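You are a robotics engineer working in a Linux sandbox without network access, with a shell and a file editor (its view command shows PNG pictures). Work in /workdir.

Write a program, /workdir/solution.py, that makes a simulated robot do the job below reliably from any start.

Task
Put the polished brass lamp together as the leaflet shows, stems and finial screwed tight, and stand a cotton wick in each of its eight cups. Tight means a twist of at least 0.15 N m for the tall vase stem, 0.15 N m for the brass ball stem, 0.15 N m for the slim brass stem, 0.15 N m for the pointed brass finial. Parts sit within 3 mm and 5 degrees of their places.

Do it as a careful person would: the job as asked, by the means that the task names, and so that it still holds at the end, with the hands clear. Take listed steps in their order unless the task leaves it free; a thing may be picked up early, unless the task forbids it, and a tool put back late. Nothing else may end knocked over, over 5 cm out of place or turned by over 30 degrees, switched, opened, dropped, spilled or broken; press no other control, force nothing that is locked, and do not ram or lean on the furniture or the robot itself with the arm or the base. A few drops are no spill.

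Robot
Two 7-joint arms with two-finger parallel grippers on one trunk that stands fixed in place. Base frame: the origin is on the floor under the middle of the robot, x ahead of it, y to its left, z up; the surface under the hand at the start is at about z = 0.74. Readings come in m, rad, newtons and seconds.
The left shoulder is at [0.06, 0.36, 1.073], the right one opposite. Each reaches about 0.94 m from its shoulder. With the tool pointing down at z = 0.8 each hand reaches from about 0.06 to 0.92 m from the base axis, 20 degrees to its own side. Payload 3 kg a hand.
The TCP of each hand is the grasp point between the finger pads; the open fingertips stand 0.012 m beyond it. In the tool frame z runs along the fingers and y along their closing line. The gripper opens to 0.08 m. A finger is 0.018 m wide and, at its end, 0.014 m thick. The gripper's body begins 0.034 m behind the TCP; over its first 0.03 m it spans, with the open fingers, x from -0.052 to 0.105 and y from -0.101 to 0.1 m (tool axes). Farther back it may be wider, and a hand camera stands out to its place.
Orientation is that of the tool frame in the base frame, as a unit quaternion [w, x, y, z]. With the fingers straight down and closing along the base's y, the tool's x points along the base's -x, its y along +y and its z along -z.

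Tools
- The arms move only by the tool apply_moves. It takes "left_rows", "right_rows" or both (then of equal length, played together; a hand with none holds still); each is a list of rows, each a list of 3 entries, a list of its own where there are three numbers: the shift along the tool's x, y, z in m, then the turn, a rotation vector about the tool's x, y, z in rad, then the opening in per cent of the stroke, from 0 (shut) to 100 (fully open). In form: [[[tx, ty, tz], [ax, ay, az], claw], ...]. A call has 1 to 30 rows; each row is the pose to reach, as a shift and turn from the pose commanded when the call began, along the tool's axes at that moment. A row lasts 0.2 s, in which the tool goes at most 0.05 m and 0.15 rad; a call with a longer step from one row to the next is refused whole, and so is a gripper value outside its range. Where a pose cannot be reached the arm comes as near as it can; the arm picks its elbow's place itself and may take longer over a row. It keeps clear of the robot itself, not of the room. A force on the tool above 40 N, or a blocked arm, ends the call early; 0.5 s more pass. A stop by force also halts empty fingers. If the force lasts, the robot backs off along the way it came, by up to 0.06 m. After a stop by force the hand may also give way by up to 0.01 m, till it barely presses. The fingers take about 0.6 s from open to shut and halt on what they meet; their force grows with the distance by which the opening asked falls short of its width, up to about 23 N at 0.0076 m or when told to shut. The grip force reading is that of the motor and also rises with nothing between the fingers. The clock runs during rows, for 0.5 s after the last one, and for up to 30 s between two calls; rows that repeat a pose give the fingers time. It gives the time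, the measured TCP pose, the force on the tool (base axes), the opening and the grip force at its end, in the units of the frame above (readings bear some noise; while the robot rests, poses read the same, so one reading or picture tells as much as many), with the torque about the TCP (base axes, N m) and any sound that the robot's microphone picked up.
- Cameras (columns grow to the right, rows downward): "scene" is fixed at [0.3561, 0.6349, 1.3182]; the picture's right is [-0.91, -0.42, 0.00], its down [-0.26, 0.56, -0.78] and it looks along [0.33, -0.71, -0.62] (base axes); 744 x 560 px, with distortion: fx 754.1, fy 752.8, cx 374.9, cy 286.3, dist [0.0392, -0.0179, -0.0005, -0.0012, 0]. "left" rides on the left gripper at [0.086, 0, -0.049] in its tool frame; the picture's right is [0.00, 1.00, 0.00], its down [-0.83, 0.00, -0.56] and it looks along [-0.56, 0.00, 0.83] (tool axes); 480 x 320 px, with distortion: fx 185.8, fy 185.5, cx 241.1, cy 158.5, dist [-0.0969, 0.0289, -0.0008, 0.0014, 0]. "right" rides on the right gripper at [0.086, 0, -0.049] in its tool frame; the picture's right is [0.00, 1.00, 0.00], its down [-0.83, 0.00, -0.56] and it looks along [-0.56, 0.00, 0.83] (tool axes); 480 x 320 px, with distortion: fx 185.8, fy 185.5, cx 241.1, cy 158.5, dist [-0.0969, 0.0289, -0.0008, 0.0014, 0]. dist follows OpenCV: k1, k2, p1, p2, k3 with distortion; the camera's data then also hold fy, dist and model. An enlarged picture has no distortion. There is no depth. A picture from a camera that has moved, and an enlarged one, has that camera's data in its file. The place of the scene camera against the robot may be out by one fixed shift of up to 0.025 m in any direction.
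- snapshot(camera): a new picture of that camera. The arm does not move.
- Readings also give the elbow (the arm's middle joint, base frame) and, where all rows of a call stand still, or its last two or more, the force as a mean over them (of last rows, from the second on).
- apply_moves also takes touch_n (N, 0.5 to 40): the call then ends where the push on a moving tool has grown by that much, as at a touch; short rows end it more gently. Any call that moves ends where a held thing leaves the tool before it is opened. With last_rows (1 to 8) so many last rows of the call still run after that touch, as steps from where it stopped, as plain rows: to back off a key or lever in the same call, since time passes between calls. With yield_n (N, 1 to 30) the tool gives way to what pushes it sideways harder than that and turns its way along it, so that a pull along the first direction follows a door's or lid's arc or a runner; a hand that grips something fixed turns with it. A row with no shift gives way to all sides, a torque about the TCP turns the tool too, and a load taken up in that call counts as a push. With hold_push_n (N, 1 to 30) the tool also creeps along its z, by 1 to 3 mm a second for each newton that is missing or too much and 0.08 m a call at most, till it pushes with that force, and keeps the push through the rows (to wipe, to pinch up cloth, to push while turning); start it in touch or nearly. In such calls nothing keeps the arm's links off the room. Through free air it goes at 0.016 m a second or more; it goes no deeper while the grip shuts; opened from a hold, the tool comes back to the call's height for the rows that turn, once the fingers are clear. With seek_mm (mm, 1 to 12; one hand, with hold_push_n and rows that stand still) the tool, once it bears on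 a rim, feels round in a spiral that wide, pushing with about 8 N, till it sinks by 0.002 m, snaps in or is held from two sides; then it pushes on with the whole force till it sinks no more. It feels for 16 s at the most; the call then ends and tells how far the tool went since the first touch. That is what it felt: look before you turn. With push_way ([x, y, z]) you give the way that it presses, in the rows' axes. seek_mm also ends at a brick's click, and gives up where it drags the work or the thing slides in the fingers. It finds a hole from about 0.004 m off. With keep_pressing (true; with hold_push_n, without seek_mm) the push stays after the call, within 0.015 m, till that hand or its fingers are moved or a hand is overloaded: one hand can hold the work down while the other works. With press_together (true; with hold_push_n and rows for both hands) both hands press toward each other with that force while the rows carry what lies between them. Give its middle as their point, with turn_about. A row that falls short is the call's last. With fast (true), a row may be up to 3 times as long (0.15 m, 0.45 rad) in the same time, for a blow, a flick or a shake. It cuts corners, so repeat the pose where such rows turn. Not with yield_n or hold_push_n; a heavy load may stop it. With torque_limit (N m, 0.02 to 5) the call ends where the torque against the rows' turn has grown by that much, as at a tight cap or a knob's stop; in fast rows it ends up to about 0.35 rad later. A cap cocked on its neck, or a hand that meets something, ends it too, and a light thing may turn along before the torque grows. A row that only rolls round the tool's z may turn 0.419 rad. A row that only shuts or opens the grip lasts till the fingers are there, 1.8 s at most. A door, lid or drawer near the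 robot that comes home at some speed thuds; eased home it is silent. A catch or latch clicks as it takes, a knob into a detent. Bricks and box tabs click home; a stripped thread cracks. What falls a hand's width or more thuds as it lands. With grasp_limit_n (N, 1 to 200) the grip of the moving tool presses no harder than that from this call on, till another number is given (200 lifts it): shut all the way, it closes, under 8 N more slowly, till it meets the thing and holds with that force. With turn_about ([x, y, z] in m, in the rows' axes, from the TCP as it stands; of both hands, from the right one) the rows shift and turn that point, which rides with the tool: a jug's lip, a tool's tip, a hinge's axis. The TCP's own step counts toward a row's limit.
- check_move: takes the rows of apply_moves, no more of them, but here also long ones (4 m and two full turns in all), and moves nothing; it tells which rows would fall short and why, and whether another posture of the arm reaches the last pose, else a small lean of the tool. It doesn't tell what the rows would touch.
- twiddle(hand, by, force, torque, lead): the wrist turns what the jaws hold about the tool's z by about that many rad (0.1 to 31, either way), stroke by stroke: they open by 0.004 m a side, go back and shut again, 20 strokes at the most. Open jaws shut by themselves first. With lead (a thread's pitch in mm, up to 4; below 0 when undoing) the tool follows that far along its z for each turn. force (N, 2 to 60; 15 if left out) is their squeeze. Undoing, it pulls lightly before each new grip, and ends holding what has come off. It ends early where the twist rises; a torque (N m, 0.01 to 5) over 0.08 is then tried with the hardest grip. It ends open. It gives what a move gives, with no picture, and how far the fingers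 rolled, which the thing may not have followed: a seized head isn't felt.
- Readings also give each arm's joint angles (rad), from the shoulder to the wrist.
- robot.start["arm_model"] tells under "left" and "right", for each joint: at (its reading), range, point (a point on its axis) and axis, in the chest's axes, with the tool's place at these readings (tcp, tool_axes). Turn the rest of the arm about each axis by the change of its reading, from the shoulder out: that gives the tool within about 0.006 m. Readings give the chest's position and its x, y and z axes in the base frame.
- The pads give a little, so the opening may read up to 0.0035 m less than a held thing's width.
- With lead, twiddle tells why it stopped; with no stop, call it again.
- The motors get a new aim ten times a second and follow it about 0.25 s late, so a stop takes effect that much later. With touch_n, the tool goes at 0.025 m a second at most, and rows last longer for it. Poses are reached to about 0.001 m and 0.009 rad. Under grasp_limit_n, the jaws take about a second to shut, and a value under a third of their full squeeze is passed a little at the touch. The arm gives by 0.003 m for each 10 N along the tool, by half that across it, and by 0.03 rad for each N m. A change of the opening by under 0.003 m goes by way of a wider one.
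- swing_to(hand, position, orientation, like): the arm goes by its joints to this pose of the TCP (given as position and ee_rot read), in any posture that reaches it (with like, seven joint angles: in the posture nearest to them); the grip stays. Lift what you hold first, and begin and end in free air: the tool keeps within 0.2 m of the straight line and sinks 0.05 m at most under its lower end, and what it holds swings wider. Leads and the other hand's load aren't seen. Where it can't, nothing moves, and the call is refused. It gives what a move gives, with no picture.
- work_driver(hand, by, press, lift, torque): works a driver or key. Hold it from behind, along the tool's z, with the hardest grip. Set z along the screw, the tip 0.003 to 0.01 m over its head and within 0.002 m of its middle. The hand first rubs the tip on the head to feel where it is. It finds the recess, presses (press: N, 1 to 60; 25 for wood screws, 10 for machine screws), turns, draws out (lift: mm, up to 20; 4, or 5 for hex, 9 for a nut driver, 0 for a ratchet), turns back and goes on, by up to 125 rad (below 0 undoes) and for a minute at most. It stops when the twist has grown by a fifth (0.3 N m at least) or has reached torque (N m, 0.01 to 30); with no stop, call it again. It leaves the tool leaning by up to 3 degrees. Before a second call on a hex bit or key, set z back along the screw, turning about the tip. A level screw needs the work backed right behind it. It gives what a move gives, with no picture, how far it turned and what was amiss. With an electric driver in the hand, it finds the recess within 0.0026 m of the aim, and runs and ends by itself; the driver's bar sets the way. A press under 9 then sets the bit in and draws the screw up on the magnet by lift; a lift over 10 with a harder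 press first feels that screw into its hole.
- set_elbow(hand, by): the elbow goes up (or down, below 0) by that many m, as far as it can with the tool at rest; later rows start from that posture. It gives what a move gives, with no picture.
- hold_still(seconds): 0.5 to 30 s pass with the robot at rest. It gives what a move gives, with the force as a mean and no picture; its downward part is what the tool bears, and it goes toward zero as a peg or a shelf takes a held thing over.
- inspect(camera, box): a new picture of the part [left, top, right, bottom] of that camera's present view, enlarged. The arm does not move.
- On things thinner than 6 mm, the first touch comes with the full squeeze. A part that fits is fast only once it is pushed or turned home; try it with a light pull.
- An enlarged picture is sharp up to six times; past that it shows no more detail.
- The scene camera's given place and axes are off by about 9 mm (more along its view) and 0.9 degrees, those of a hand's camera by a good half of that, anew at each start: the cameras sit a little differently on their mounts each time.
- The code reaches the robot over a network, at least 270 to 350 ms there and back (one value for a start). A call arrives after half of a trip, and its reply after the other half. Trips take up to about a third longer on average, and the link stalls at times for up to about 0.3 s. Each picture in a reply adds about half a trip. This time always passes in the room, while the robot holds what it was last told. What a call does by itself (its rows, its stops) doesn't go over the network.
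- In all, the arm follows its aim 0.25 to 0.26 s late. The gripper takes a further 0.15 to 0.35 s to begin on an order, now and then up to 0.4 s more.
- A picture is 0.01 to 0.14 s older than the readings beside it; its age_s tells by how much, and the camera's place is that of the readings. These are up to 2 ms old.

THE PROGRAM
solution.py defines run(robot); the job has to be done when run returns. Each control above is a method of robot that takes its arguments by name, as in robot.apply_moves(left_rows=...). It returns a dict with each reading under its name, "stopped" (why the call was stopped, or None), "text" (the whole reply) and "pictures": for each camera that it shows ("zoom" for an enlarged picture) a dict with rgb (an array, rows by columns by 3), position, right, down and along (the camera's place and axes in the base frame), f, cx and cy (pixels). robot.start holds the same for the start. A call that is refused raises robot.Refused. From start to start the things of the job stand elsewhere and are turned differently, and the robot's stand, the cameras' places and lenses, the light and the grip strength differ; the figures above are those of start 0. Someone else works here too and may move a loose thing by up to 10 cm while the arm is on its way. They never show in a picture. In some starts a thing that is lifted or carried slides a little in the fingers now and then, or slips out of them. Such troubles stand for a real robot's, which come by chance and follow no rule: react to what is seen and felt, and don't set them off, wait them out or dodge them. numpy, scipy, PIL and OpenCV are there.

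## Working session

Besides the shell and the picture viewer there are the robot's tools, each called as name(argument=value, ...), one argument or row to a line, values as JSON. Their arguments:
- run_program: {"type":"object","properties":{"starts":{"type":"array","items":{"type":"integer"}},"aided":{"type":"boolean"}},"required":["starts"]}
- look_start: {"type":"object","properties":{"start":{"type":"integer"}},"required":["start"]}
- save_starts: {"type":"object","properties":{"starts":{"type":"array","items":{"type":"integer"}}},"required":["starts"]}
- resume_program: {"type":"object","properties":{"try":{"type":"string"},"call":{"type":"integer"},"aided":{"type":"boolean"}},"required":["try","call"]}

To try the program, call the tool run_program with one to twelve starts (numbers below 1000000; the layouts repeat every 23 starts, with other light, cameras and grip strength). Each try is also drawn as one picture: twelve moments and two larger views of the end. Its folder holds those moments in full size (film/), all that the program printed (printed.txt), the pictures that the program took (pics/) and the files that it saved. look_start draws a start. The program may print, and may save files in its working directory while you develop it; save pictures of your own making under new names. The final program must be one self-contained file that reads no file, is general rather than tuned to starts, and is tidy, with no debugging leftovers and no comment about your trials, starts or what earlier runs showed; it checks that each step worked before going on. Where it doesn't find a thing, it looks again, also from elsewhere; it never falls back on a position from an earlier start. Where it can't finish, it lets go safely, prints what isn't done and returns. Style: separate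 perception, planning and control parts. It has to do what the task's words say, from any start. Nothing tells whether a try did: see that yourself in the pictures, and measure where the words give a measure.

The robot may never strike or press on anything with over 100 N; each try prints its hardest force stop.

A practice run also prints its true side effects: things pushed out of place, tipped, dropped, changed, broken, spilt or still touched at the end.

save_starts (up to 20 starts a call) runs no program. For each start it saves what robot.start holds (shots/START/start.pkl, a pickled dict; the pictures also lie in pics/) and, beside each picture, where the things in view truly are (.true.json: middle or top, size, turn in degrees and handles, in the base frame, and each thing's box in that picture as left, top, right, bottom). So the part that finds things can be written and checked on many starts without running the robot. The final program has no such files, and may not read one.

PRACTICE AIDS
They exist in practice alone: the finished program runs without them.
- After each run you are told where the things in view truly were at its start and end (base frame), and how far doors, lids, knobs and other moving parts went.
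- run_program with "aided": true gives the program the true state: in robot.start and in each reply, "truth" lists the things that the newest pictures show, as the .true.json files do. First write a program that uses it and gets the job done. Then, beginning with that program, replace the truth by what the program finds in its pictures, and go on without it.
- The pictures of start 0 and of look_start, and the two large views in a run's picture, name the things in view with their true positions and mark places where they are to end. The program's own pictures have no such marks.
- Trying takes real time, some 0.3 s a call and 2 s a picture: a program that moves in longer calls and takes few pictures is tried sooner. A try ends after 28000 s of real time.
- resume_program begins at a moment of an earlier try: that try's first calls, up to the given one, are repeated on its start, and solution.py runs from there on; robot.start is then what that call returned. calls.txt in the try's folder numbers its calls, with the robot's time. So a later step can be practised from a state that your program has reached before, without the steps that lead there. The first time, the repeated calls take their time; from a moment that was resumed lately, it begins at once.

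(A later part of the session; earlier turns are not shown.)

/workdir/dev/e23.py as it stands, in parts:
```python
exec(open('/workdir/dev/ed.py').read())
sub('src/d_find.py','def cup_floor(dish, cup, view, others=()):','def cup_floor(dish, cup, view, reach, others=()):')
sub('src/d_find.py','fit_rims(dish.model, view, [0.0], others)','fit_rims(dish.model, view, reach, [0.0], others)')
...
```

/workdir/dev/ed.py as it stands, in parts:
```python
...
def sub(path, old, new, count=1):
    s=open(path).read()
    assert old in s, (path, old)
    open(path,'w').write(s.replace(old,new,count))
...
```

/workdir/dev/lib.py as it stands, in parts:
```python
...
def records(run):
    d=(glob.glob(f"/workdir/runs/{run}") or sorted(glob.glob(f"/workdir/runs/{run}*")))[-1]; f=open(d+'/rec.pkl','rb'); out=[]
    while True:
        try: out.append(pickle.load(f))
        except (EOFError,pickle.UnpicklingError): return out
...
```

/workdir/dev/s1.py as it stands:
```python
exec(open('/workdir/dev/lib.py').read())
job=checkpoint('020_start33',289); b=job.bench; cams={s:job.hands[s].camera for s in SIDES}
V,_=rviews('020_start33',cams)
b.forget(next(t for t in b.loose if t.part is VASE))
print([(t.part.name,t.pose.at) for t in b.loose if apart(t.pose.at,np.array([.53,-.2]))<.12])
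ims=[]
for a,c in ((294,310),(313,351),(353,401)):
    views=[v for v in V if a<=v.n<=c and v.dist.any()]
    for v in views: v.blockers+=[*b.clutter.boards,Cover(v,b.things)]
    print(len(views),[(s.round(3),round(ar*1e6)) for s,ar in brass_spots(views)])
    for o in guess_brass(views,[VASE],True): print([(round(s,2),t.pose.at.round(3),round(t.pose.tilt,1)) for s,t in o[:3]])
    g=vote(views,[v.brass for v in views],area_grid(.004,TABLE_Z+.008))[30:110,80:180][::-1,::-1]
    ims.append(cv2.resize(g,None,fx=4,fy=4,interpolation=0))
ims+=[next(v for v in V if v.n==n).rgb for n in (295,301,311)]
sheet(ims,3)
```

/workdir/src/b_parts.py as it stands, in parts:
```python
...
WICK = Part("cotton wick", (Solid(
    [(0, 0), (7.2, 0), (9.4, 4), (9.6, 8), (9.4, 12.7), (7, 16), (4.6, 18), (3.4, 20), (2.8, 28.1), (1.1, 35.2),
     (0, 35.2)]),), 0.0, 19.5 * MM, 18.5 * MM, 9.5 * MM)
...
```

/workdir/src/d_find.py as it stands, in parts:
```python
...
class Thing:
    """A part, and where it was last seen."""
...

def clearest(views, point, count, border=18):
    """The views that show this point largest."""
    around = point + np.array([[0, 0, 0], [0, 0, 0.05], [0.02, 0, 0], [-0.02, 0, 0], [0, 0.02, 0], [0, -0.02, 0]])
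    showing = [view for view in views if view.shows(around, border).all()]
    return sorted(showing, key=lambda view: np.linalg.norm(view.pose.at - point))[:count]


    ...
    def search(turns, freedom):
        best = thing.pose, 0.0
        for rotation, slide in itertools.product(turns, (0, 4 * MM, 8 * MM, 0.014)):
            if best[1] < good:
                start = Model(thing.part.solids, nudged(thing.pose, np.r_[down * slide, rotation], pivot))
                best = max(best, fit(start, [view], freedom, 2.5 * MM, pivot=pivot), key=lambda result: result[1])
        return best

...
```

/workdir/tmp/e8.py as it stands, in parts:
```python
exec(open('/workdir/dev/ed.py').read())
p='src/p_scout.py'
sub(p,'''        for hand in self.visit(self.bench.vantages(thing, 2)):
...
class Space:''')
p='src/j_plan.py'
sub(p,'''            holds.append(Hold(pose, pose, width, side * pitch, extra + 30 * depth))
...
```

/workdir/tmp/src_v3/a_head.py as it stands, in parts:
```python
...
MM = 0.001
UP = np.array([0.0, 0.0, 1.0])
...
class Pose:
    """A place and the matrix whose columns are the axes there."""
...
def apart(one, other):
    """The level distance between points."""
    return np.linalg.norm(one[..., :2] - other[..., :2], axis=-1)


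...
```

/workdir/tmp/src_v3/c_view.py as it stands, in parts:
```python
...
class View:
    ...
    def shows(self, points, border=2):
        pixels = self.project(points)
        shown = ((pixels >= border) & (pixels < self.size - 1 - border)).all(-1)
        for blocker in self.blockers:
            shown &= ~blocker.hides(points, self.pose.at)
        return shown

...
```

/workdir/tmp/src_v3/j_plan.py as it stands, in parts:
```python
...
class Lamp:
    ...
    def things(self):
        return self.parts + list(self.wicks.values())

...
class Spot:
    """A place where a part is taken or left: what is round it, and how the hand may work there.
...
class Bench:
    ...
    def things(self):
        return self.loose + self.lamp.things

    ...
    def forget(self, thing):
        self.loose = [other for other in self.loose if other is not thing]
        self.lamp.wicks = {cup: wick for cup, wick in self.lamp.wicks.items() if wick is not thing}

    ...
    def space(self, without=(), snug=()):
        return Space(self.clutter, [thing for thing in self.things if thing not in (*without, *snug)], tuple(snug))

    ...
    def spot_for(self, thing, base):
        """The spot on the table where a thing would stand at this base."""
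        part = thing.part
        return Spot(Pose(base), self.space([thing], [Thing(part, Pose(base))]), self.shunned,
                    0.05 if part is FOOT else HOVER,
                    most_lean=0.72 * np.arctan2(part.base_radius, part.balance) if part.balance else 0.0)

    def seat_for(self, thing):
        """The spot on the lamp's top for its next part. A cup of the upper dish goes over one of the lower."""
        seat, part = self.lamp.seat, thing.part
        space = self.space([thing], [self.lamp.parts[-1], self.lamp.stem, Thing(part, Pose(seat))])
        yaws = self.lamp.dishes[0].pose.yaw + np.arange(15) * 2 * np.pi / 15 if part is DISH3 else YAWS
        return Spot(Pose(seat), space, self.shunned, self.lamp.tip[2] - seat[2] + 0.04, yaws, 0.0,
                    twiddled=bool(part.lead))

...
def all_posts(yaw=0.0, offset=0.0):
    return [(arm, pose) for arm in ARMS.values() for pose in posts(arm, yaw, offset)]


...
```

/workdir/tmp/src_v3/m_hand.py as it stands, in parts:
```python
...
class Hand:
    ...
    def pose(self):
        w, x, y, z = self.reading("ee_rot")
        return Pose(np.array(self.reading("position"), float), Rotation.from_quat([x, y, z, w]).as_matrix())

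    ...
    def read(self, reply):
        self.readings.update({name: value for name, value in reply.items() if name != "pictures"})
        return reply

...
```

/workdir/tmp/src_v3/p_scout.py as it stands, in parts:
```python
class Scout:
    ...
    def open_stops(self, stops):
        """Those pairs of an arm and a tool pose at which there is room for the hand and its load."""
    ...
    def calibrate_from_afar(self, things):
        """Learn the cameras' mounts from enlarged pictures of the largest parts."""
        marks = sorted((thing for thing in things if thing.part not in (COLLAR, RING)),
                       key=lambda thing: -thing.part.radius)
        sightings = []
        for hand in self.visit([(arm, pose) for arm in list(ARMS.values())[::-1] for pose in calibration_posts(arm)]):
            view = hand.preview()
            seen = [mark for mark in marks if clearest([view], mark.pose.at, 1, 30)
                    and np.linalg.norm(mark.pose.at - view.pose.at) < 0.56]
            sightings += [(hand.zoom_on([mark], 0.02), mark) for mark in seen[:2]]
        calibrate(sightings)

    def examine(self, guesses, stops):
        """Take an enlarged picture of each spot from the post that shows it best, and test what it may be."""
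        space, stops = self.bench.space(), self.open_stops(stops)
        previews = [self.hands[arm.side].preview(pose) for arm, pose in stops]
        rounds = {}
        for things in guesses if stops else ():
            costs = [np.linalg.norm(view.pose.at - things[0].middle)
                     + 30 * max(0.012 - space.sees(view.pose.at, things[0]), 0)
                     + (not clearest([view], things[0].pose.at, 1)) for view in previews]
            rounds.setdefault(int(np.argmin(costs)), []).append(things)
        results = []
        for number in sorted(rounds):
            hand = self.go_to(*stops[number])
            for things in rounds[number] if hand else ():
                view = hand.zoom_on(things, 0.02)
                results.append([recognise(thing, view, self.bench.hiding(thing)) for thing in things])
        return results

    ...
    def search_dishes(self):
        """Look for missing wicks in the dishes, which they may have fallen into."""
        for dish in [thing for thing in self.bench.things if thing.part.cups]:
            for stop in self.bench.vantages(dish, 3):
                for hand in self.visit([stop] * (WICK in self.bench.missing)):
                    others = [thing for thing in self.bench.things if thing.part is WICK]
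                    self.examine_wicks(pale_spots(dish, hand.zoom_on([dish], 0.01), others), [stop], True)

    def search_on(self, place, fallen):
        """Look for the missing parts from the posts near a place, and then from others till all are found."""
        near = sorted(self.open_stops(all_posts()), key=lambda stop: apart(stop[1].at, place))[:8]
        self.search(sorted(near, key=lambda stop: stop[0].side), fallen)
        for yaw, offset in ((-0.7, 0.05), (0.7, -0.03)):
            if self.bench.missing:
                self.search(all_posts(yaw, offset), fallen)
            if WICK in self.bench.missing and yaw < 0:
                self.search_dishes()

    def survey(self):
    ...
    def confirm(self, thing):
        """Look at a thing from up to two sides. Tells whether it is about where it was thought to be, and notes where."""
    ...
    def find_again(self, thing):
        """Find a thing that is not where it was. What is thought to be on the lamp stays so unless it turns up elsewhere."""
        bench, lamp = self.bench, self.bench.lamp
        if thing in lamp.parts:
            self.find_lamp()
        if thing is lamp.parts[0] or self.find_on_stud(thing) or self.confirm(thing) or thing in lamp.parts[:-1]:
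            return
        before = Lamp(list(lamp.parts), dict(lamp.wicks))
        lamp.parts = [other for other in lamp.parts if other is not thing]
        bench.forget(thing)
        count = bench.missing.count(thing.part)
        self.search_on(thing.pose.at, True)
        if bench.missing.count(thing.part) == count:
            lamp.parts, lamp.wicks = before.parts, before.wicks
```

```bash
cd /workdir && cp -r src tmp/src_v4 && cat > dev/e1.py <<'EOF'
exec(open('/workdir/dev/ed.py').read())
sub('src/d_find.py','''def clearest(views, point, count, border=18):
    """The views that show this point largest."""
    around = point + np.array([[0, 0, 0], [0, 0, 0.05], [0.02, 0, 0], [-0.02, 0, 0], [0, 0.02, 0], [0, -0.02, 0]])
    showing = [view for view in views if view.shows(around, border).all()]
    return sorted(showing, key=lambda view: np.linalg.norm(view.pose.at - point))[:count]
''','''def in_sight(view, point, border=18):
    """How much of what is round a point the view shows, from 0 to 1."""
    around = point + np.array([[0, 0, 0], [0, 0, 0.05], [0.02, 0, 0], [-0.02, 0, 0], [0, 0.02, 0], [0, -0.02, 0]])
    return view.shows(around, border).mean()


def clearest(views, point, count):
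    """Of the views that show most of what is round this point, those that show it largest."""
    shares = [in_sight(view, point) for view in views]
    showing = [view for view, share in zip(views, shares) if share >= max(*shares, 0.3)]
    return sorted(showing, key=lambda view: np.linalg.norm(view.pose.at - point))[:count]
''')
sub('src/p_scout.py','if clearest([view], mark.pose.at, 1, 30)\n','if in_sight(view, mark.pose.at, 30) == 1\n')
sub('src/p_scout.py','+ (not clearest([view], things[0].pose.at, 1)) for','+ (in_sight(view, things[0].pose.at) < 1) for')
sub('src/p_scout.py','''    def search_on(self, place, fallen):
        """Look for the missing parts from the posts near a place, and then from others till all are found."""
        near = sorted(self.open_stops(all_posts()), key=lambda stop: apart(stop[1].at, place))[:8]
        self.search(sorted(near, key=lambda stop: stop[0].side), fallen)
        for yaw, offset in ((-0.7, 0.05), (0.7, -0.03)):
            if self.bench.missing:
                self.search(all_posts(yaw, offset), fallen)
            if WICK in self.bench.missing and yaw < 0:
                self.search_dishes()
''','''    def take_stock(self, place):
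        """Look at the loose things round a place, where they may have been knocked, and forget those that are gone."""
        for thing in [thing for thing in self.bench.loose if apart(thing.middle, place) < 0.22]:
            if not self.confirm(thing):
                self.bench.forget(thing)

    def search_round(self, place):
        """Look for the missing parts from the posts near a place, and then from others till all are found."""
        near = sorted(self.open_stops(all_posts()), key=lambda stop: apart(stop[1].at, place))[:8]
        self.search(sorted(near, key=lambda stop: stop[0].side), True)
        if self.bench.missing:
            self.take_stock(place)
        for yaw, offset in ((-0.7, 0.05), (0.7, -0.03)):
            if self.bench.missing:
                self.search(all_posts(yaw, offset), True)
            if WICK in self.bench.missing and yaw < 0:
                self.search_dishes()
''')
sub('src/p_scout.py','self.search_on(thing.pose.at, True)','self.search_round(thing.pose.at)')
sub('src/j_plan.py','''        """The spot on the table where a thing would stand at this base."""
        part = thing.part
        return Spot(Pose(base), self.space([thing], [Thing(part, Pose(base))]), self.shunned,
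''','''        """The spot on the table where a thing would stand at this base. It may sit a little deep in the hand."""
        part = thing.part
        return Spot(Pose(base), self.space([thing], [Thing(part, Pose(base - UP * 2 * MM))]), self.shunned,
''')
sub('src/j_plan.py','[self.lamp.parts[-1], self.lamp.stem, Thing(part, Pose(seat))])','[self.lamp.parts[-1], self.lamp.stem])')
EOF
python dev/e1.py && grep -n "clearest\|search_on" src/* && python dev/s1.py; cat src/i_space.py src/f_stereo.py
```

```text
src/c_view.py:165:    """Look along each normal for the clearest edge near by. Gives its offset in pixels and its clearness."""
src/d_find.py:134:def clearest(views, point, count):
src/d_find.py:155:        chosen, options = clearest(views, spot, 5), []
src/f_stereo.py:137:    for view in clearest(views, spot, 6, 8):
[('finial', array([ 0.575 , -0.1795,  0.74  ])), ('cotton wick', array([ 0.6264, -0.2276,  0.74  ])), ('cotton wick', array([ 0.6023, -0.277 ,  0.74  ])), ('cotton wick', array([ 0.5184, -0.1042,  0.74  ])), ('cotton wick', array([ 0.5261, -0.2223,  0.74  ]))]
8 [(array([ 0.532, -0.203,  0.74 ]), 1456), (array([0.86 , 0.476, 0.74 ]), 512), (array([0.896, 0.484, 0.74 ]), 144)]
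[(np.float64(0.82), array([ 0.542, -0.241,  0.763]), np.float64(1.7)), (np.float64(0.74), array([ 0.518, -0.181,  0.763]), np.float64(1.7)), (np.float64(0.67), array([ 0.531, -0.218,  0.74 ]), np.float64(0.0))]
[(np.float64(0.46), array([0.864, 0.454, 0.763]), np.float64(1.7)), (np.float64(0.46), array([0.807, 0.496, 0.763]), np.float64(1.7)), (np.float64(0.46), array([0.882, 0.459, 0.763]), np.float64(1.7))]
18 [(array([ 0.53 , -0.203,  0.74 ]), 1312)]
[(np.float64(0.79), array([ 0.543, -0.241,  0.763]), np.float64(1.7)), (np.float64(0.73), array([ 0.517, -0.179,  0.763]), np.float64(1.7)), (np.float64(0.67), array([ 0.528, -0.215,  0.74 ]), np.float64(0.0))]
24 [(array([ 0.531, -0.204,  0.74 ]), 1392)]
[(np.float64(0.81), array([ 0.542, -0.241,  0.763]), np.float64(1.7)), (np.float64(0.73), array([ 0.516, -0.18 ,  0.763]), np.float64(1.7)), (np.float64(0.63), array([ 0.529, -0.213,  0.74 ]), np.float64(0.0))]


FAR = 0.13


class NoWay(Trouble):
    """There is no free way to a pose."""


@cache
def envelope(part):
    """Distances from all that a part sweeps when it is spun, by height and radius, a millimetre to a cell."""
    free = np.ones((int((part.height + 2 * FAR) / MM), int((part.radius + FAR) / MM)), np.uint8)
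    for solid in part.solids:
        offset = np.hypot(*solid.at[:2])
        outline = np.r_[solid.outline, solid.outline * (-1, 1)] + (offset, solid.at[2] + FAR)
        if offset:
            outline = cv2.convexHull(np.r_[outline, outline + (SPOUT, 0)].astype(np.float32))[:, 0]
        cv2.fillPoly(free, [np.round(outline / MM).astype(np.int32)], 0)
    return (ndimage.distance_transform_edt(free) - ndimage.distance_transform_edt(1 - free)).astype(np.float32) * MM


def distance_from(things, points):
    """How far each point is from the nearest of these things, up to FAR."""
    nearest = np.full(points.shape[:-1], FAR)
    for thing in things:
        table = envelope(thing.part)
        near = ((points - thing.middle) ** 2).sum(-1) < (np.hypot(thing.part.radius, thing.part.height / 2) + FAR) ** 2
        if near.any():
            local = thing.pose.inward(points[near])
            rows = np.clip((local[:, 2] + FAR) / MM + 0.5, 0, len(table) - 1).astype(int)
            columns = np.minimum(np.hypot(local[:, 0], local[:, 1]) / MM + 0.5, table.shape[1] - 1).astype(int)
            nearest[near] = np.minimum(nearest[near], table[rows, columns])
    return nearest


class Clutter:
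    """All that stands on the table and is no part of the lamp: leaflets, and a map of heights for the rest."""

    TALLEST = 0.29

    def __init__(self, heights=None, rough=None, boards=()):
        self.heights = np.full(area_grid(CELL, 0).shape[:2], self.TALLEST) if heights is None else heights
        self.boards = boards
        self.open_table = ndimage.distance_transform_edt(self.heights == 0 if rough is None else ~rough) * CELL
        levels = np.arange(0, self.heights.max() + FAR, CELL)
        free = (levels > self.heights[..., None]) | (self.heights[..., None] == 0)
        self.field = ((ndimage.distance_transform_edt(free) - 0.5) * CELL).astype(np.float32)

    @classmethod
    def mapped(cls, points, brightness, things):
        """Make the map from points on edges, and from the table's brightness, which gives away flat things."""
        grid = area_grid(CELL, TABLE_Z)
        keep, bright = points[:, 2] > TABLE_Z + 4 * MM, brightness > 0.25
        for thing in things:
            keep &= ((apart(points, thing.pose.at) > thing.part.radius + 0.017)
                     | (points[:, 2] > TABLE_Z + thing.part.height + 0.022))
            if thing.part is not WICK:
                bright &= apart(grid, thing.pose.at) > thing.part.radius + 0.01
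        boards = find_boards(points[keep])
        for board in boards:
            keep &= ~board.holds(points)
        points = points[keep]
        points = points[cKDTree(points).query_ball_point(points, 0.012, return_length=True) >= 18]
        heights = np.zeros(grid.shape[:2])
        cells = np.minimum(np.round((points[:, :2] - AREA[0]) / CELL), np.array(heights.shape) - 1).astype(int)
        np.maximum.at(heights, tuple(cells.T), points[:, 2] - TABLE_Z)
        rough = (heights > 0) | ndimage.binary_opening(bright, np.ones((7, 7)))
        rough = ndimage.binary_fill_holes(ndimage.binary_closing(rough, iterations=3) | rough)
        for board in boards:
            rough |= board.distance(grid) < CELL / 2
        heights = ndimage.grey_closing(heights, size=(3, 3))
        return cls(heights * (heights > 0.016), rough, boards)

    def distance(self, points):
        cells = (points - (*AREA[0], TABLE_Z)) / CELL
        inside = np.clip(cells, 0, np.array(self.field.shape) - 1)
        within = ndimage.map_coordinates(self.field, inside.reshape(-1, 3).T, order=1).reshape(points.shape[:-1])
        return np.min([within + np.linalg.norm(cells - inside, axis=-1) * CELL]
                      + [board.distance(points) for board in self.boards], axis=0)

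    def bare_within(self, points):
        """How far from these points the table is bare."""
        cells = (points[..., :2] - AREA[0]) / CELL
        return ndimage.map_coordinates(self.open_table, cells.reshape(-1, 2).T, order=1).reshape(points.shape[:-1])

    def ground(self, point):
        """Where a thing stands at this point. What covers the table there is taken to be a tray."""
        return on_table(point) + UP * 4 * MM * (self.bare_within(point) < MM)


@dataclass
class Space:
    """What a hand has to keep clear of.

    Snug things are those that the fingers work on: they may come close. The give is how much of its usual room the
    hand may do without beside the clutter.
    """

    clutter: Clutter
    things: list
    snug: tuple = ()
    give: float = 0.0

    def distance(self, points):
        return np.minimum(self.clutter.distance(points) + self.give, distance_from(self.things, points))

    def room(self, arm, poses, opening, load=None):
        """The room to spare round the arm at each of these tool poses. Below 0 won't do."""
        at, axes = stacked(poses)
        fingers = finger_balls(round(opening, 3))
        balls = np.concatenate([GRIPPER_BALLS, fingers] + ([] if load is None else [load]))
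        centres = np.concatenate([arm.link_balls(at, axes), at[:, None] + balls[:, :3] @ axes.swapaxes(1, 2)], axis=1)
        radii, slack = np.concatenate([arm.FOREARM[:, 2:], balls[:, 3:]]).T
        room = (self.distance(centres) - radii - slack).min(1)
        body = len(arm.FOREARM) + len(GRIPPER_BALLS)
        above = centres[..., 2] - TABLE_Z - radii - slack
        near = np.minimum((distance_from(self.snug, centres[:, :body]) - radii[:body] - 0.5 * MM).min(1),
                          above[:, body:body + len(fingers)].min(1) + MM)
        return np.min([room, above[:, :body].min(1), np.where(near < 0, near, FAR)], axis=0)

    def sight_room(self, eyes, point):
        """How far the lines of sight from these eyes to a point stay from all that is in the way."""
        return self.distance(np.linspace(point + unit(eyes - point) * 0.015, eyes, 40)).min(0)

    def sees(self, eye, thing):
        others = [other for other in self.things if other is not thing]
        return float(replace(self, things=others).sight_room(eye, thing.middle))

    def route(self, arm, start, goal, opening, load=None):
        """Tool poses that lead from one pose to another, short and with room to spare."""
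        least = min(0.0, *self.room(arm, [start, goal], opening, load) - 3 * MM)
        tightest = min(0.0, *arm.ease([start, goal])) - 5 * MM
        nodes = [start, goal, arm.rest] + [end.shifted(UP * lift) for end in (start, goal) for lift in (0.06, 0.14, 0.26)]
        nodes += [end.shifted(UP * lift - end.axes[:, 2] * back) for end in (start, goal) if end.axes[2, 2] > -0.95
                  for back in (0.07, 0.16) for lift in (0.0, 0.1)]
        for pose in (start, goal, arm.between(start, goal, 0.5)[0]):
            inward = unit(on_table(arm.rest.at) - on_table(pose.at))
            nodes += [Pose(on_table(pose.at) + inward * pull + UP * (height - TABLE_Z), pose.axes)
                      for pull in (0.08, 0.22) for height in (max(start.at[2], goal.at[2]), 1.06, 1.18)]
        usable = (arm.ease(nodes) >= tightest) & (self.room(arm, nodes, opening, load) >= least)
        nodes = list(itertools.compress(nodes, usable))
        at, axes = stacked(nodes)
        costs = (np.linalg.norm(at[:, None] - at, axis=-1) + 0.03 * np.linalg.norm(axes[:, None] - axes, axis=(2, 3))
                 + 0.04)
        checked = set()
        while True:
            total, before = dijkstra(costs, indices=0, return_predecessors=True)
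            if total[1] == np.inf:
                raise NoWay(f"the {arm.side} arm finds no free way")
            path = [1]
            while path[0]:
                path.insert(0, before[path[0]])
            legs = [leg for leg in itertools.pairwise(path) if leg not in checked]
            if not legs:
                return [nodes[i] for i in path[1:]]
            for one, other in legs:
                checked.add((one, other))
                poses = arm.between(nodes[one], nodes[other],
                                    np.linspace(0, 1, arm.steps(nodes[one], nodes[other], 0.015) + 1))
                room = self.room(arm, poses, opening, load) if arm.ease(poses).min() >= tightest else np.array([-1.0])
                straight_up = apart(at[one], at[other]) < MM and np.allclose(axes[one], axes[other])
                costs[one, other] += (np.inf if room.min() < least else
                                      0.0 if straight_up else 20 * max(0.025 - room.min(), 0) + arm.flips(poses))

class Plain:
    """A whole picture made grey and free of distortion, for matching with others."""

    WINDOW = (5, 5)

    def __init__(self, view):
        self.pose = view.pose
        self.size = tuple(int(n) for n in view.size)
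        focal = 0.92 * view.focal[0]
        self.matrix = np.array([[focal, 0, self.size[0] / 2], [0, focal, self.size[1] / 2], [0, 0, 1]])
        columns, rows = np.meshgrid(np.arange(self.size[0]), np.arange(self.size[1]))
        local = np.dstack([columns, rows, np.ones_like(rows)]) @ np.linalg.inv(self.matrix).T
        self.rays = (local @ self.pose.axes.T).astype(np.float32)
        self.grey = sample(np.log(view.colours(0.6).mean(2) + 30), view.pixels(local))
        self.usable = view.shows(self.pose.outward(local)).astype(np.uint8)
        self.usable = cv2.erode(self.usable, np.ones(self.WINDOW, np.uint8), borderValue=0)
        self.grey -= cv2.GaussianBlur(self.grey, (0, 0), 4)
        self.mean = cv2.blur(self.grey, self.WINDOW)
        self.spread = np.sqrt(np.maximum(cv2.blur(self.grey ** 2, self.WINDOW) - self.mean ** 2, 0))

    def likeness(self, other, height, chosen):
        """How alike the two pictures are at the chosen pixels, if these lie at this height. Also where that is known."""
        shift = np.outer(self.pose.at - other.pose.at, UP) / (height - self.pose.at[2])
        warp = other.matrix @ other.pose.axes.T @ (np.eye(3) + shift) @ self.pose.axes @ np.linalg.inv(self.matrix)
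        grey = cv2.warpPerspective(other.grey, warp, self.size, flags=cv2.INTER_LINEAR | cv2.WARP_INVERSE_MAP)
        known = cv2.warpPerspective(other.usable, warp, self.size, flags=cv2.INTER_NEAREST | cv2.WARP_INVERSE_MAP)
        mean, square, product = (cv2.blur(image, self.WINDOW).ravel()[chosen]
                                 for image in (grey, grey * grey, grey * self.grey))
        spread = np.sqrt(np.maximum(square - mean ** 2, 0) + 1e-4)
        likeness = (product - mean * self.mean.ravel()[chosen]) / (spread * self.spread.ravel()[chosen])
        return np.maximum(likeness, 0), known.ravel()[chosen]

    def points(self, others):
        """Sweep a level plane upward and place each edge of the picture where the others match it best."""
        rays = self.rays.reshape(-1, 3)
        edges = cv2.Canny(np.clip(128 + 200 * self.grey, 0, 255).astype(np.uint8), 25, 50, L2gradient=True)
        chosen = np.flatnonzero(((edges > 0) & (self.spread > 0.025) & (self.usable > 0)).ravel() & (rays[:, 2] < -0.2))
        depth = self.pose.at[2] - TABLE_Z
        heights = self.pose.at[2] - np.geomspace(depth + 0.015, 0.11, 70)
        scores = np.zeros((len(heights), len(chosen)), np.float32)
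        for row, height in zip(scores, heights):
            likeness, known = np.array([self.likeness(other, height, chosen) for other in others]).swapaxes(0, 1)
            row[:] = ((likeness * known).sum(0) + 0.3) / (known.sum(0) + 0.8) * (known.sum(0) >= 2)
        best = scores[1:-1].argmax(0) + 1
        below, peak, above = (scores[best + step, np.arange(len(chosen))] for step in (-1, 0, 1))
        fraction = np.clip(0.5 * (above - below) / np.maximum(2 * peak - below - above, 1e-6), -0.5, 0.5)
        found = np.interp(best + fraction, np.arange(len(heights)), heights)
        elsewhere = abs(heights[:, None] - heights[best]) > 0.015
        sure = peak > np.maximum(0.6, (scores * elsewhere).max(0) + 0.06)
        rays = rays[chosen[sure]]
        return self.pose.at + rays * ((found[sure] - self.pose.at[2]) / rays[:, 2])[:, None]


def stereo_points(views):
    """Points on the edges of all that stands on the table, kept where several pictures agree on them."""
    plains = [Plain(view) for view in views]
    clouds = []
    for plain in plains:
        def unlikeness(other, plain=plain):
            span = np.linalg.norm(other.pose.at - plain.pose.at)
            return span + 0.15 * np.linalg.norm(other.pose.axes[:, 2] - plain.pose.axes[:, 2]) + (span < 0.03)

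        cloud = plain.points(sorted(plains, key=unlikeness)[:5])
        clouds.append(cloud[((cloud[:, :2] > AREA[0]) & (cloud[:, :2] < AREA[1])).all(1)])
    points = np.concatenate(clouds)
    agreed = sum(np.isfinite(cKDTree(cloud).query(points, k=[2], distance_upper_bound=5 * MM)[0][:, 0])
                 for cloud in clouds)
    return points[agreed >= 3]


@dataclass
class Board:
    """A leaflet that leans on its stand. The pose is on its lower edge, with y up its face and z out of it."""

    pose: Pose
    width: float
    length: float = 0.32

    def holds(self, points):
        """Tell which points lie on it or behind it."""
        local = self.pose.inward(points)
        return (abs(local[..., 0]) < self.width / 2 + 0.012) & (local[..., 2] < 0.012)

    def hides(self, points, eye):
        points, eye = self.pose.inward(points), self.pose.inward(eye)
        share = abs(points[..., 2:]) / (abs(points[..., 2:]) + abs(eye[2]) + 1e-9)
        crossing = points + (eye - points) * share
        return (points[..., 2] * eye[2] < 0) & (abs(crossing[..., 0]) < self.width / 2) & (crossing[..., 1] < self.length)

    def distance(self, points):
        """How far these points are from it, with all that is behind it taken as solid."""
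        local = self.pose.inward(points)
        over = points[..., 2] - TABLE_Z - self.length * self.pose.axes[2, 1]
        ahead, aside = np.maximum(local[..., 2], over), abs(local[..., 0]) - self.width / 2
        return np.hypot(np.maximum(ahead, 0), np.maximum(aside, 0)) + np.minimum(np.maximum(ahead, aside), 0)


def find_boards(points):
    """Leaflets that lean on their stands."""
    boards = []
    chance = np.random.default_rng(0)
    points = points[points[:, 2] > TABLE_Z + 0.025]
    while len(points) > 300:
        trios = points[cKDTree(points).query(points[chance.integers(len(points), size=600)], k=300)[1]]
        trios = trios[np.arange(600)[:, None], chance.integers(100, 300, size=(600, 3))]
        normals = unit(np.cross(trios[:, 1] - trios[:, 0], trios[:, 2] - trios[:, 0]))
        normals *= np.sign(normals[:, 2:])
        counts = [(abs((points - trio[0]) @ normal) < 3 * MM).sum() * (0.25 < normal[2] < 0.75)
                  for trio, normal in zip(trios, normals)]
        middle, normal = trios[np.argmax(counts), 0], normals[np.argmax(counts)]
        for width in (4 * MM, 3 * MM, 3 * MM, 2.5 * MM):
            across = unit(np.cross(UP, normal))
            near = points[abs((points - middle) @ normal) < width]
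            places = np.sort(near @ across)
            run = max(np.split(places, np.flatnonzero(np.diff(places) > 0.06) + 1), key=len)
            near = near[(near @ across >= run[0]) & (near @ across <= run[-1])]
            if len(near) < 300:
                return boards
            middle = near.mean(0)
            normal = np.linalg.svd(near - middle, full_matrices=False)[2][2]
            normal *= np.sign(normal[2])
        low, high = np.quantile((near - middle) @ across, [0.002, 0.998])
        slope = np.cross(normal, across)
        if high - low < 0.12 or not 0.25 < normal[2] < 0.75 or np.ptp(near @ slope) < 0.05:
            return boards
        foot = middle + across * (low + high) / 2 + slope * (TABLE_Z - middle[2]) / slope[2]
        boards.append(Board(Pose(foot, np.c_[across, slope, normal]), high - low + 4 * MM))
        points = points[~boards[-1].holds(points)]
    return boards


def rate_wick(views, spot):
    """Tell how well the pictures show a wick's limb near this spot, on the table or just above it, and where."""
    shifts = np.array(list(itertools.product(range(-4, 5, 2), range(-4, 5, 2), (0, 4)))) * MM
    ratings = []
    for view in clearest(views, spot, 6, 8):
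        points, normals, limb = Model(WICK.solids, Pose(spot)).edges(view, gap=1.5)
        if limb.sum() > 8:
            slopes = sample(view.slopes, view.project(spot + points[limb] + shifts[:, None]))
            ratings.append(squareness(slopes.reshape(len(shifts), -1, 2, 2), normals[limb], 0.01).mean(1))
    if not ratings:
        return 0.0, spot
    rating = np.sort(ratings, axis=0)[len(ratings) // 3:].mean(0)
    return rating.max(), spot + shifts[rating.argmax()]


def wick_spots(views, allowed, least):
    """Places where a wick seems to be, the likeliest first. Seen from above, a wick is a small round edge."""
    cell, reach = 2.4 * MM, 4
    grid = area_grid(cell, TABLE_Z + 0.009)
    total, weight = np.zeros((2, *grid.shape[:2]))
    for view in views:
        steepness = unit(view.pose.at - grid)[..., 2]
        rows, columns = np.nonzero(steepness > 0.78)
        window = np.s_[rows.min():rows.max(), columns.min():columns.max()]
        slopes = slopes_of(sample(view.features, view.project(grid[window])))
        share = view.shows(grid[window]) * (steepness[window] > 0.78) * steepness[window] ** 4
        for angle in np.arange(6) * np.pi / 6:
            normal = np.array([np.cos(angle), np.sin(angle)], np.float32)
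            edge, step = squareness(slopes, normal, 0.008), np.round(reach * normal[::-1]).astype(int)
            total[window] += share * (np.roll(edge, step, (0, 1)) + np.roll(edge, -step, (0, 1))) / 12
        weight[window] += share
    score = total / np.maximum(weight, 0.5)
    peaks = np.argwhere((score == ndimage.maximum_filter(score, 9)) & (score > 0.25))
    spots = [on_table(grid[i, j]) for i, j in peaks[np.argsort(-score[tuple(peaks.T)])]]
    rated = [rate_wick(views, spot) for spot in itertools.islice(filter(allowed, spots), 24)]
    return [spot for rating, spot in sorted(rated, key=lambda pair: -pair[0]) if rating > least]


def surest_wicks(results, known):
    """Pick the wicks from examined spots, the surest first, each at a place of its own."""
    wicks = list(known)
    for support, thing in sorted((option for options in results for option in options), key=lambda option: -option[0]):
        if support > 0.58 and all(np.linalg.norm(thing.middle - other.middle) > 0.017 for other in wicks):
            wicks.append(thing)
    return wicks[len(known):]
```

```bash
cd /workdir && cat > dev/e1.py <<'EOF'
exec(open('/workdir/dev/ed.py').read())
sub('src/d_find.py','''def clearest(views, point, count):''','''def clearest(views, point, count, border=18):''')
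sub('src/d_find.py','''[in_sight(view, point) for view''','''[in_sight(view, point, border) for view''')
EOF
python dev/e1.py; cat dev/sum.sh; cat dev/chk.py; cat dev/w1.py; grep -h "^> \(cup\|wick\|floor\)" runs/020_start40/log.txt | head -60
```

```text
#!/bin/bash
# sum.sh RUN: short account of each try
cd /workdir
for d in runs/$1_start*; do
  echo "== $d shifts $(grep -c '^> SHIFT' $d/log.txt) pecks $(grep -c '^> peck' $d/log.txt) wicks $(grep -c '^> WICK' $d/log.txt) maxoff $(grep '^> wick' $d/log.txt | awk '{print $3*1000}' | sort -n | tail -3 | xargs) screwed $(grep '^> screwed' $d/log.txt | awk '{print substr($(NF-1),1,1) substr($NF,1,1)}' | xargs)"
  grep -nE "^> TROUBLE|REFUSED|Traceback" $d/log.txt | cut -c1-150
  python dev/chk.py $(basename $d)
done
"""chk.py RUN [a b]: wick offsets from their cups, by the truth in the replies"""
exec(open('/workdir/dev/lib.py').read())
def geometry(T):
    by={}
    for t in T: by.setdefault(t['name'],[]).append(t)
    out=[]
    stems=[by[n][0] for n in ('tall vase stem','brass ball stem','slim brass stem','brass lamp foot') if n in by]
    ball=by.get('brass ball stem')
    if not ball: return None
    ax=np.mean([s['centre'][:2] for s in stems if np.hypot(*(np.array(s['centre'][:2])-ball[0]['centre'][:2]))<.005],0)
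    for name,n,r,z in (('five-cup oil dish',5,.062,.956),('three-cup oil dish',3,.045,1.046)):
        if name not in by or by[name][0]['centre'][2]<.9: continue
        yaw=by[name][0]['yaw']
        W=[w for w in by.get('cotton wick',[]) if abs(w['centre'][2]-z)<.02]
        best=None
        for off in (-90,90):
            res=[]
            for w in W:
                d=np.array(w['centre'][:2])-ax; a=np.degrees(np.arctan2(d[1],d[0]))
                res.append((round(a),round((np.hypot(*d)-r)*1e3,1),round(float(np.radians(wrap(a-yaw-off,360/n))*r*1e3),1),round((w['centre'][2]-z)*1e3),w['tilt']))
            c=sum(abs(x[2]) for x in res)
            if best is None or c<best[0]: best=c,sorted(res),yaw+off
        out.append((n,best[2]%(360/n),[tuple(map(float,x)) for x in best[1]]))
    return ax,out
if __name__=='__main__':
    R=records(sys.argv[1]); last=None
    rng=range(int(sys.argv[2]),min(len(R),int(sys.argv[3])+1)) if len(sys.argv)>2 else range(len(R)-1,0,-1)
    for n in rng:
        r=R[n][2]
        if isinstance(r,dict) and r.get('truth'):
            g=geometry(r['truth'])
            if g and g[1]:
                s=str(g[1]).replace('.0,',',').replace('.0)',')')
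                if s!=last: print(n,R[n][0][:5],g[0].round(4),s)
                last=s
                if len(sys.argv)<=2: break
"""true wick offsets in the tool frame, right after placing"""
exec(open('/workdir/dev/lib.py').read())
import re
def bboxoff(part,yaw):
    pts=[]
    for c in part.cups:
        a=np.arctan2(c[1],c[0]); r=np.hypot(*c[:2]); pts+=[c[:2]+.0151*np.array([np.cos(t),np.sin(t)]) for t in np.linspace(0,6.28,40)]+[(r+.0226)*np.array([np.cos(a),np.sin(a)])]
    pts+=[part.solids[0].radius*np.array([np.cos(t),np.sin(t)]) for t in np.linspace(0,6.28,60)]
    pts=np.array(pts); return turn(UP*yaw)[:2,:2]@((pts.max(0)+pts.min(0))/2)
A=[]
for d in sorted(glob.glob('/workdir/runs/019_*')+glob.glob('/workdir/runs/020_*')):
    R=records(os.path.basename(d)); L=open(d+'/log.txt').read().split('\n'); rows=[]
    for i,l in enumerate(L):
        if not l.startswith('> cup'): continue
        m=re.match(r'#(\d+) \S+ apply (.)',L[i+2]) if i+2<len(L) else None
        if not m: continue
        n=int(m.group(1)); side='left' if m.group(2)=='l' else 'right'; r=R[n][2]; T=r['truth']
        q=r[side+'_ee_rot']; ax=Rotation.from_quat(q[1:]+q[:1]).as_matrix(); at=np.array(r[side+'_position'])
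        part,name=(DISH5,'five-cup oil dish') if at[2]<1.05 else (DISH3,'three-cup oil dish')
        t=next((t for t in T if t['name']==name),None); st=[s['centre'][:2] for s in T if s['name'] in('tall vase stem','brass ball stem','brass lamp foot')]
        if not t or not st: continue
        yaw=np.radians(t['yaw']-90); c1=np.mean(st,0); c2=np.array(t['centre'][:2])-bboxoff(part,yaw)
        dish=Thing(part,upright(*(c1+c2)/2,t['foot_top_z'][0],yaw))
        fl=min((dish.floor_of(c) for c in range(len(part.cups))),key=lambda f:apart(f,at))
        w=[x for x in T if 'wick' in x['name'] and np.linalg.norm(np.array(x['centre'])-fl-UP*.0176)<.008]
        if not w: continue
        e=np.r_[np.array(w[0]['centre'][:2])-fl[:2],0]; y=ax[:,1]; x=np.cross(y,-UP)
        cup=np.array(re.search(r'\[(.*?)\]',l).group(1).split(),float)
        chk=next((k for k in L[i:i+8] if k.startswith('> wick')),'0 0 0')
        pitch=np.arcsin(ax[2,0])
        rows.append((side=='left',part is DISH5,pitch,e@x*1e3,e@y*1e3,cup@x,cup@y,float(chk.split()[2])*1e3,np.linalg.norm(c2-c1)*1e3))
    if rows:
        rows=np.array(rows); A.append(rows)
        print(os.path.basename(d),*['%s x %.1f y %.1f |'%('L' if s else 'R',*rows[rows[:,0]==s][:,3:5].mean(0)) for s in (1,0) if (rows[:,0]==s).any()],'max %.1f'%np.hypot(rows[:,3],rows[:,4]).max(),'dishoff %.1f'%rows[:,8].mean())
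A=np.concatenate(A); np.save('/workdir/tmp/w1.npy',A)
print(A.mean(0).round(2),A.std(0).round(2)); print(np.corrcoef(A[:,[2,3,4,5,6]].T).round(2))
for k in (0,1): print(A[A[:,1]==k].mean(0).round(2))
print(np.sort(np.hypot(A[:,3],A[:,4]))[-10:].round(1))
> floor [-0.09  0.4   0.  ]
> cup [-0.23 -0.25  0.72]
> wick 0.0004305 0.01524
> floor [ 0.2  -0.26  0.  ]
> cup [-0.3  -0.13  0.59]
> wick 0.0003398 0.004704
> floor [0.12 0.22 0.  ]
> cup [-0.12 -0.46  0.62]
> wick 0.0004724 0.002474
> floor [-0.13  0.46  0.  ]
> cup [-0.09  0.32  1.14]
> wick 0.0009202 0.003905
> floor [-0.39 -0.    0.  ]
> cup [-0.83  0.1   1.14]
> wick 0.0006404 0.009099
> wick 8.417e-05 0.0116
> wick 0.0007421 0.01353
> wick 0.0006389 0.01021
> wick 0.00117 0.02069
> wick 0.0004081 0.01825
> floor [-0.22 -0.17  0.  ]
> cup [-0.23  0.37  1.2 ]
> wick 0.0007842 0.01465
> floor [ 0.05 -0.01  0.  ]
> cup [ 0.25  0.5  -0.1 ]
> wick 0.001352 0.003761
> floor [-0.05  0.22  0.  ]
> cup [0.16 0.12 0.51]
> wick 0.0003849 0.01644
> wick 0.0002462 0.0132
> wick 0.0005514 0.01167
> wick 0.0006963 0.002489
> wick 0.001175 0.01178
> wick 0.0004597 0.01504
> wick 0.0005517 0.01554
> wick 0.001355 0.01234
> wick 0.0002133 0.01418
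```

```bash
cd /workdir && python dev/chk.py 020_start40 380 2000 | cut -c1-330 | tail -32; ls runs/020_start40 | grep -v "^ck"; python - <<'EOF'
exec(open('/workdir/dev/lib.py').read())
R=records('020_start40')
T=[r[2]['truth'] for r in R if isinstance(r[2],dict) and r[2].get('truth')]
for t in T[-1]: print(t)
EOF
```

```text
412 apply [ 0.659 -0.013] [(5, 40, [(-176, -0.9, -0.3, 0, 0), (-104, -2.3, 0.5, 2, 0), (41, 1.1, 0.5, 0, 0), (111, 0, -1.3, 0, 0)])]
413 apply [ 0.659 -0.013] [(5, 40, [(-176, -0.9, -0.3, 0, 0), (-104, -2.3, 0.5, 0, 0), (41, 1.1, 0.5, 0, 0), (111, 0, -1.3, 0, 0)])]
431 apply [ 0.659 -0.013] [(5, 40, [(-176, -0.9, -0.3, 0, 0), (-104, -2.3, 0.5, 0, 0), (-31, -0.1, 0.9, 9, 0), (41, 1.1, 0.5, 0, 0), (111, 0, -1.3, 0, 0)])]
432 apply [ 0.659 -0.013] [(5, 40, [(-176, -0.9, -0.3, 0, 0), (-104, -2.3, 0.5, 0, 0), (-31, -0.1, 0.9, 2, 0), (41, 1.1, 0.5, 0, 0), (111, 0, -1.3, 0, 0)])]
433 apply [ 0.659 -0.013] [(5, 40, [(-176, -0.9, -0.3, 0, 0), (-104, -2.3, 0.5, 0, 0), (-31, -0.1, 0.9, 0, 0), (41, 1.1, 0.5, 0, 0), (111, 0, -1.3, 0, 0)])]
447 apply [ 0.6593 -0.0125] [(5, 40, [(-176, -0.6, 0.2, 0, 0), (-104, -1.8, 0.3, 0, 0), (-32, -0, 0.4, 0, 0), (40, 0.6, 0.3, 0, 0), (111, -0.3, -0.9, 0, 0)])]
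450 apply [ 0.6593 -0.0127] [(5, 40, [(-176, -0.6, -0, 0, 0), (-104, -2, 0.3, 0, 0), (-31, -0.2, 0.6, 0, 0), (40, 0.8, 0.5, 0, 0), (111, -0.1, -1, 0, 0)])]
452 apply [ 0.659 -0.013] [(5, 40, [(-176, -0.9, -0.3, 0, 0), (-104, -2.3, 0.5, 0, 0), (-31, -0.1, 0.9, 0, 0), (41, 1.1, 0.5, 0, 0), (111, 0, -1.3, 0, 0)])]
454 apply [ 0.6593 -0.013 ] [(5, 40, [(-176, -0.6, -0.3, 0, 0), (-104, -2.3, 0.2, 0, 0), (-31, -0.3, 0.8, 0, 0), (41, 0.9, 0.7, 0, 0), (111, 0.1, -1.1, 0, 0)])]
456 apply [ 0.659  -0.0127] [(5, 40, [(-176, -0.9, -0, 0, 0), (-104, -2.1, 0.5, 0, 0), (-31, 0, 0.7, 0, 0), (40, 1, 0.4, 0, 0), (111, -0.2, -1.2, 0, 0)])]
457 apply [ 0.659 -0.013] [(5, 40, [(-176, -0.9, -0.3, 0, 0), (-104, -2.3, 0.5, 0, 0), (-31, -0.1, 0.9, 0, 0), (40, 0.5, -0.2, 0, 0), (111, 0, -1.3, 0, 0)])]
460 apply [ 0.6593 -0.0125] [(5, 40, [(-177, -0.7, -0.8, 0, 0), (-104, -1.8, 0.3, 0, 0), (-32, -0, 0.4, 0, 0), (40, 0.6, 0.3, 0, 0), (111, -0.3, -0.9, 0, 0)])]
462 apply [ 0.659 -0.013] [(5, 40, [(-177, -0.9, -1.3, 0, 0), (-104, -2.3, 0.5, 0, 0), (-31, -0.1, 0.9, 0, 0), (41, 1.1, 0.5, 0, 0), (111, 0, -1.3, 0, 0)])]
479 apply [ 0.6593 -0.0125] [(5, 40, [(-177, -0.7, -0.8, 0, 0), (-104, -1.8, 0.3, 0, 0), (-32, -0, 0.4, 0, 0), (40, 0.6, 0.3, 0, 0), (111, -0.3, -0.9, 0, 0)])]
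482 apply [ 0.6593 -0.0127] [(5, 40, [(-177, -0.7, -1, 0, 0), (-104, -2, 0.3, 0, 0), (-31, -0.2, 0.6, 0, 0), (40, 0.8, 0.5, 0, 0), (111, -0.1, -1, 0, 0)])]
484 apply [ 0.659  -0.0127] [(5, 40, [(-177, -0.9, -1, 0, 0), (-104, -2.1, 0.5, 0, 0), (-31, 0, 0.7, 0, 0), (40, 1, 0.4, 0, 0), (111, -0.2, -1.2, 0, 0)])]
486 apply [ 0.659 -0.013] [(5, 40, [(-177, -0.9, -1.3, 0, 0), (-104, -2.3, 0.5, 0, 0), (-31, -0.1, 0.9, 0, 0), (41, 1.1, 0.5, 0, 0), (111, 0, -1.3, 0, 0)])]
494 twidd [ 0.659 -0.013] [(5, 39, [(-177, -0.9, -0.2, 0, 0), (-104, -2.3, 1.5, 0, 0), (-32, -0.9, 1.5, 0, 0), (40, 0.5, 0.9, 0, 0), (111, 0, -0.2, 0, 0)])]
496 twidd [ 0.659 -0.013] [(5, 39, [(-178, -1, -1.2, 0, 0), (-105, -2.1, 0.5, 0, 0), (-32, -0.4, 0.6, 0, 0), (39, 1.3, 0.2, 0, 0), (110, 0.6, -1.5, 0, 0)])]
530 apply [ 0.659 -0.013] [(5, 39, [(-178, -1, -1.2, 0, 0), (-105, -2.1, 0.5, 0, 0), (-32, -0.4, 0.6, 0, 0), (39, 1.3, 0.2, 0, 0), (110, 0.6, -1.5, 0, 0)]), (3, 39, [])]
535 apply [ 0.659 -0.013] [(5, 39, [(-178, -1, -1.2, 0, 0), (-105, -2.1, 0.5, 0, 0), (-32, -0.4, 0.6, 0, 0), (39, 1.3, 0.2, 0, 0), (110, 0.6, -1.5, 0, 0)]), (3, 38, [])]
568 twidd [ 0.659 -0.013] [(5, 39, [(-178, -2, -1.2, 0, 0), (-105, -2.1, 0.5, 0, 0), (-32, -0.4, 0.6, 0, 0), (39, 1.3, 0.2, 0, 0), (110, 0.6, -1.5, 0, 0)]), (3, 38, [])]
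570 twidd [ 0.659 -0.013] [(5, 39, [(-178, -2, -1.2, 0, 0), (-105, -2.1, 0.5, 0, 0), (-32, -0.4, 0.6, 0, 0), (39, 1.3, 0.2, 0, 0), (110, 0.6, -1.5, 0, 0)]), (3, 39, [])]
594 apply [ 0.659 -0.013] [(5, 39, [(-178, -2, -1.2, 0, 0), (-105, -2.1, 0.5, 0, 0), (-32, -0.4, 0.6, 0, 0), (39, 1.3, 0.2, 0, 0), (110, 0.6, -1.5, 0, 0)]), (3, 39, [(39, 1.2, -0.1, 9, 1)])]
595 apply [ 0.659 -0.013] [(5, 39, [(-178, -2, -1.2, 0, 0), (-105, -2.1, 0.5, 0, 0), (-32, -0.4, 0.6, 0, 0), (39, 1.3, 0.2, 0, 0), (110, 0.6, -1.5, 0, 0)]), (3, 39, [(40, 0.5, 0.5, 2, 1)])]
596 apply [ 0.659 -0.013] [(5, 39, [(-178, -2, -1.2, 0, 0), (-105, -2.1, 0.5, 0, 0), (-32, -0.4, 0.6, 0, 0), (39, 1.3, 0.2, 0, 0), (110, 0.6, -1.5, 0, 0)]), (3, 39, [(40, 0.5, 0.5, 0, 0)])]
615 apply [ 0.659 -0.013] [(5, 39, [(-178, -2, -1.2, 0, 0), (-105, -2.1, 0.5, 0, 0), (-32, -0.4, 0.6, 0, 0), (39, 1.3, 0.2, 0, 0), (110, 0.6, -1.5, 0, 0)]), (3, 39, [(40, 0.5, 0.5, 0, 0), (155, 0.2, -3, 10, 0)])]
616 apply [ 0.659 -0.013] [(5, 39, [(-178, -2, -1.2, 0, 0), (-105, -2.1, 0.5, 0, 0), (-32, -0.4, 0.6, 0, 0), (39, 1.3, 0.2, 0, 0), (110, 0.6, -1.5, 0, 0)]), (3, 39, [(40, 0.5, 0.5, 0, 0), (155, 0.2, -3, 1, 0)])]
617 apply [ 0.659 -0.013] [(5, 39, [(-178, -2, -1.2, 0, 0), (-105, -2.1, 0.5, 0, 0), (-32, -0.4, 0.6, 0, 0), (39, 1.3, 0.2, 0, 0), (110, 0.6, -1.5, 0, 0)]), (3, 39, [(40, 0.5, 0.5, 0, 0), (155, -0.7, -3.5, 0, 0)])]
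637 apply [ 0.659 -0.013] [(5, 39, [(-178, -2, -1.2, 0, 0), (-105, -2.1, 0.5, 0, 0), (-32, -0.4, 0.6, 0, 0), (39, 1.3, 0.2, 0, 0), (110, 0.6, -1.5, 0, 0)]), (3, 39, [(-79, -1.3, 1.2, 9, 0), (40, 0.5, 0.5, 0, 0), (155, -0.7, -3.5, 0, 0)])]
638 apply [ 0.659 -0.013] [(5, 39, [(-178, -2, -1.2, 0, 0), (-105, -2.1, 0.5, 0, 0), (-32, -0.4, 0.6, 0, 0), (39, 1.3, 0.2, 0, 0), (110, 0.6, -1.5, 0, 0)]), (3, 39, [(-79, -1.3, 1.2, 1, 0), (40, 0.5, 0.5, 0, 0), (155, -0.7, -3.5, 0, 0)])]
639 apply [ 0.659 -0.013] [(5, 39, [(-178, -2, -1.2, 0, 0), (-105, -2.1, 0.5, 0, 0), (-32, -0.4, 0.6, 0, 0), (39, 1.3, 0.2, 0, 0), (110, 0.6, -1.5, 0, 0)]), (3, 39, [(-79, -1.3, 1.2, 0, 0), (40, 0.5, 0.5, 0, 0), (155, -0.7, -3.5, 0, 0)])]
calls.txt
film
film.png
log.txt
pics
printed.txt
rec.pkl
solution.py
{'name': 'brass lamp foot', 'centre': [0.659, -0.013, 0.778], 'size': [0.136, 0.136, 0.076], 'yaw': 88.0, 'tilt': 0, 'foot_top_z': [0.74, 0.816]}
{'name': 'brass bell collar', 'centre': [0.659, -0.013, 0.795], 'size': [0.056, 0.056, 0.02], 'yaw': 163.0, 'tilt': 0, 'foot_top_z': [0.785, 0.805]}
{'name': 'flat brass ring', 'centre': [0.66, -0.013, 0.877], 'size': [0.056, 0.056, 0.014], 'yaw': -19.0, 'tilt': 0, 'foot_top_z': [0.87, 0.884]}
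{'name': 'five-cup oil dish', 'centre': [0.658, -0.006, 0.938], 'size': [0.147, 0.142, 0.028], 'yaw': -159.0, 'tilt': 0, 'foot_top_z': [0.924, 0.952]}
{'name': 'three-cup oil dish', 'centre': [0.649, -0.008, 1.028], 'size': [0.107, 0.097, 0.028], 'yaw': -111.0, 'tilt': 0, 'foot_top_z': [1.014, 1.042]}
{'name': 'cotton wick', 'centre': [0.694, 0.016, 1.046], 'size': [0.019, 0.018, 0.035], 'yaw': -112.0, 'tilt': 0, 'foot_top_z': [1.029, 1.064]}
{'name': 'cotton wick', 'centre': [0.619, 0.006, 1.046], 'size': [0.019, 0.018, 0.035], 'yaw': 122.0, 'tilt': 0, 'foot_top_z': [1.029, 1.064]}
{'name': 'cotton wick', 'centre': [0.638, 0.046, 0.956], 'size': [0.019, 0.018, 0.035], 'yaw': -46.0, 'tilt': 0, 'foot_top_z': [0.939, 0.974]}
{'name': 'cotton wick', 'centre': [0.644, -0.071, 0.956], 'size': [0.019, 0.018, 0.035], 'yaw': -125.0, 'tilt': 0, 'foot_top_z': [0.939, 0.974]}
{'name': 'cotton wick', 'centre': [0.708, 0.027, 0.956], 'size': [0.019, 0.018, 0.035], 'yaw': -170.0, 'tilt': 0, 'foot_top_z': [0.939, 0.974]}
{'name': 'cotton wick', 'centre': [0.667, -0.056, 1.046], 'size': [0.019, 0.018, 0.035], 'yaw': -34.0, 'tilt': 0, 'foot_top_z': [1.029, 1.064]}
{'name': 'cotton wick', 'centre': [0.711, -0.046, 0.956], 'size': [0.019, 0.018, 0.035], 'yaw': -49.0, 'tilt': 0, 'foot_top_z': [0.939, 0.974]}
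{'name': 'cotton wick', 'centre': [0.599, -0.015, 0.956], 'size': [0.019, 0.018, 0.035], 'yaw': -68.0, 'tilt': 0, 'foot_top_z': [0.939, 0.974]}
{'name': 'tall vase stem', 'centre': [0.659, -0.013, 0.85], 'size': [0.037, 0.036, 0.09], 'yaw': 87.0, 'tilt': 0, 'foot_top_z': [0.805, 0.895]}
{'name': 'brass ball stem', 'centre': [0.659, -0.013, 0.923], 'size': [0.044, 0.043, 0.079], 'yaw': 88.0, 'tilt': 0, 'foot_top_z': [0.884, 0.963]}
{'name': 'slim brass stem', 'centre': [0.659, -0.013, 1.002], 'size': [0.03, 0.029, 0.101], 'yaw': 17.0, 'tilt': 0, 'foot_top_z': [0.952, 1.053]}
```

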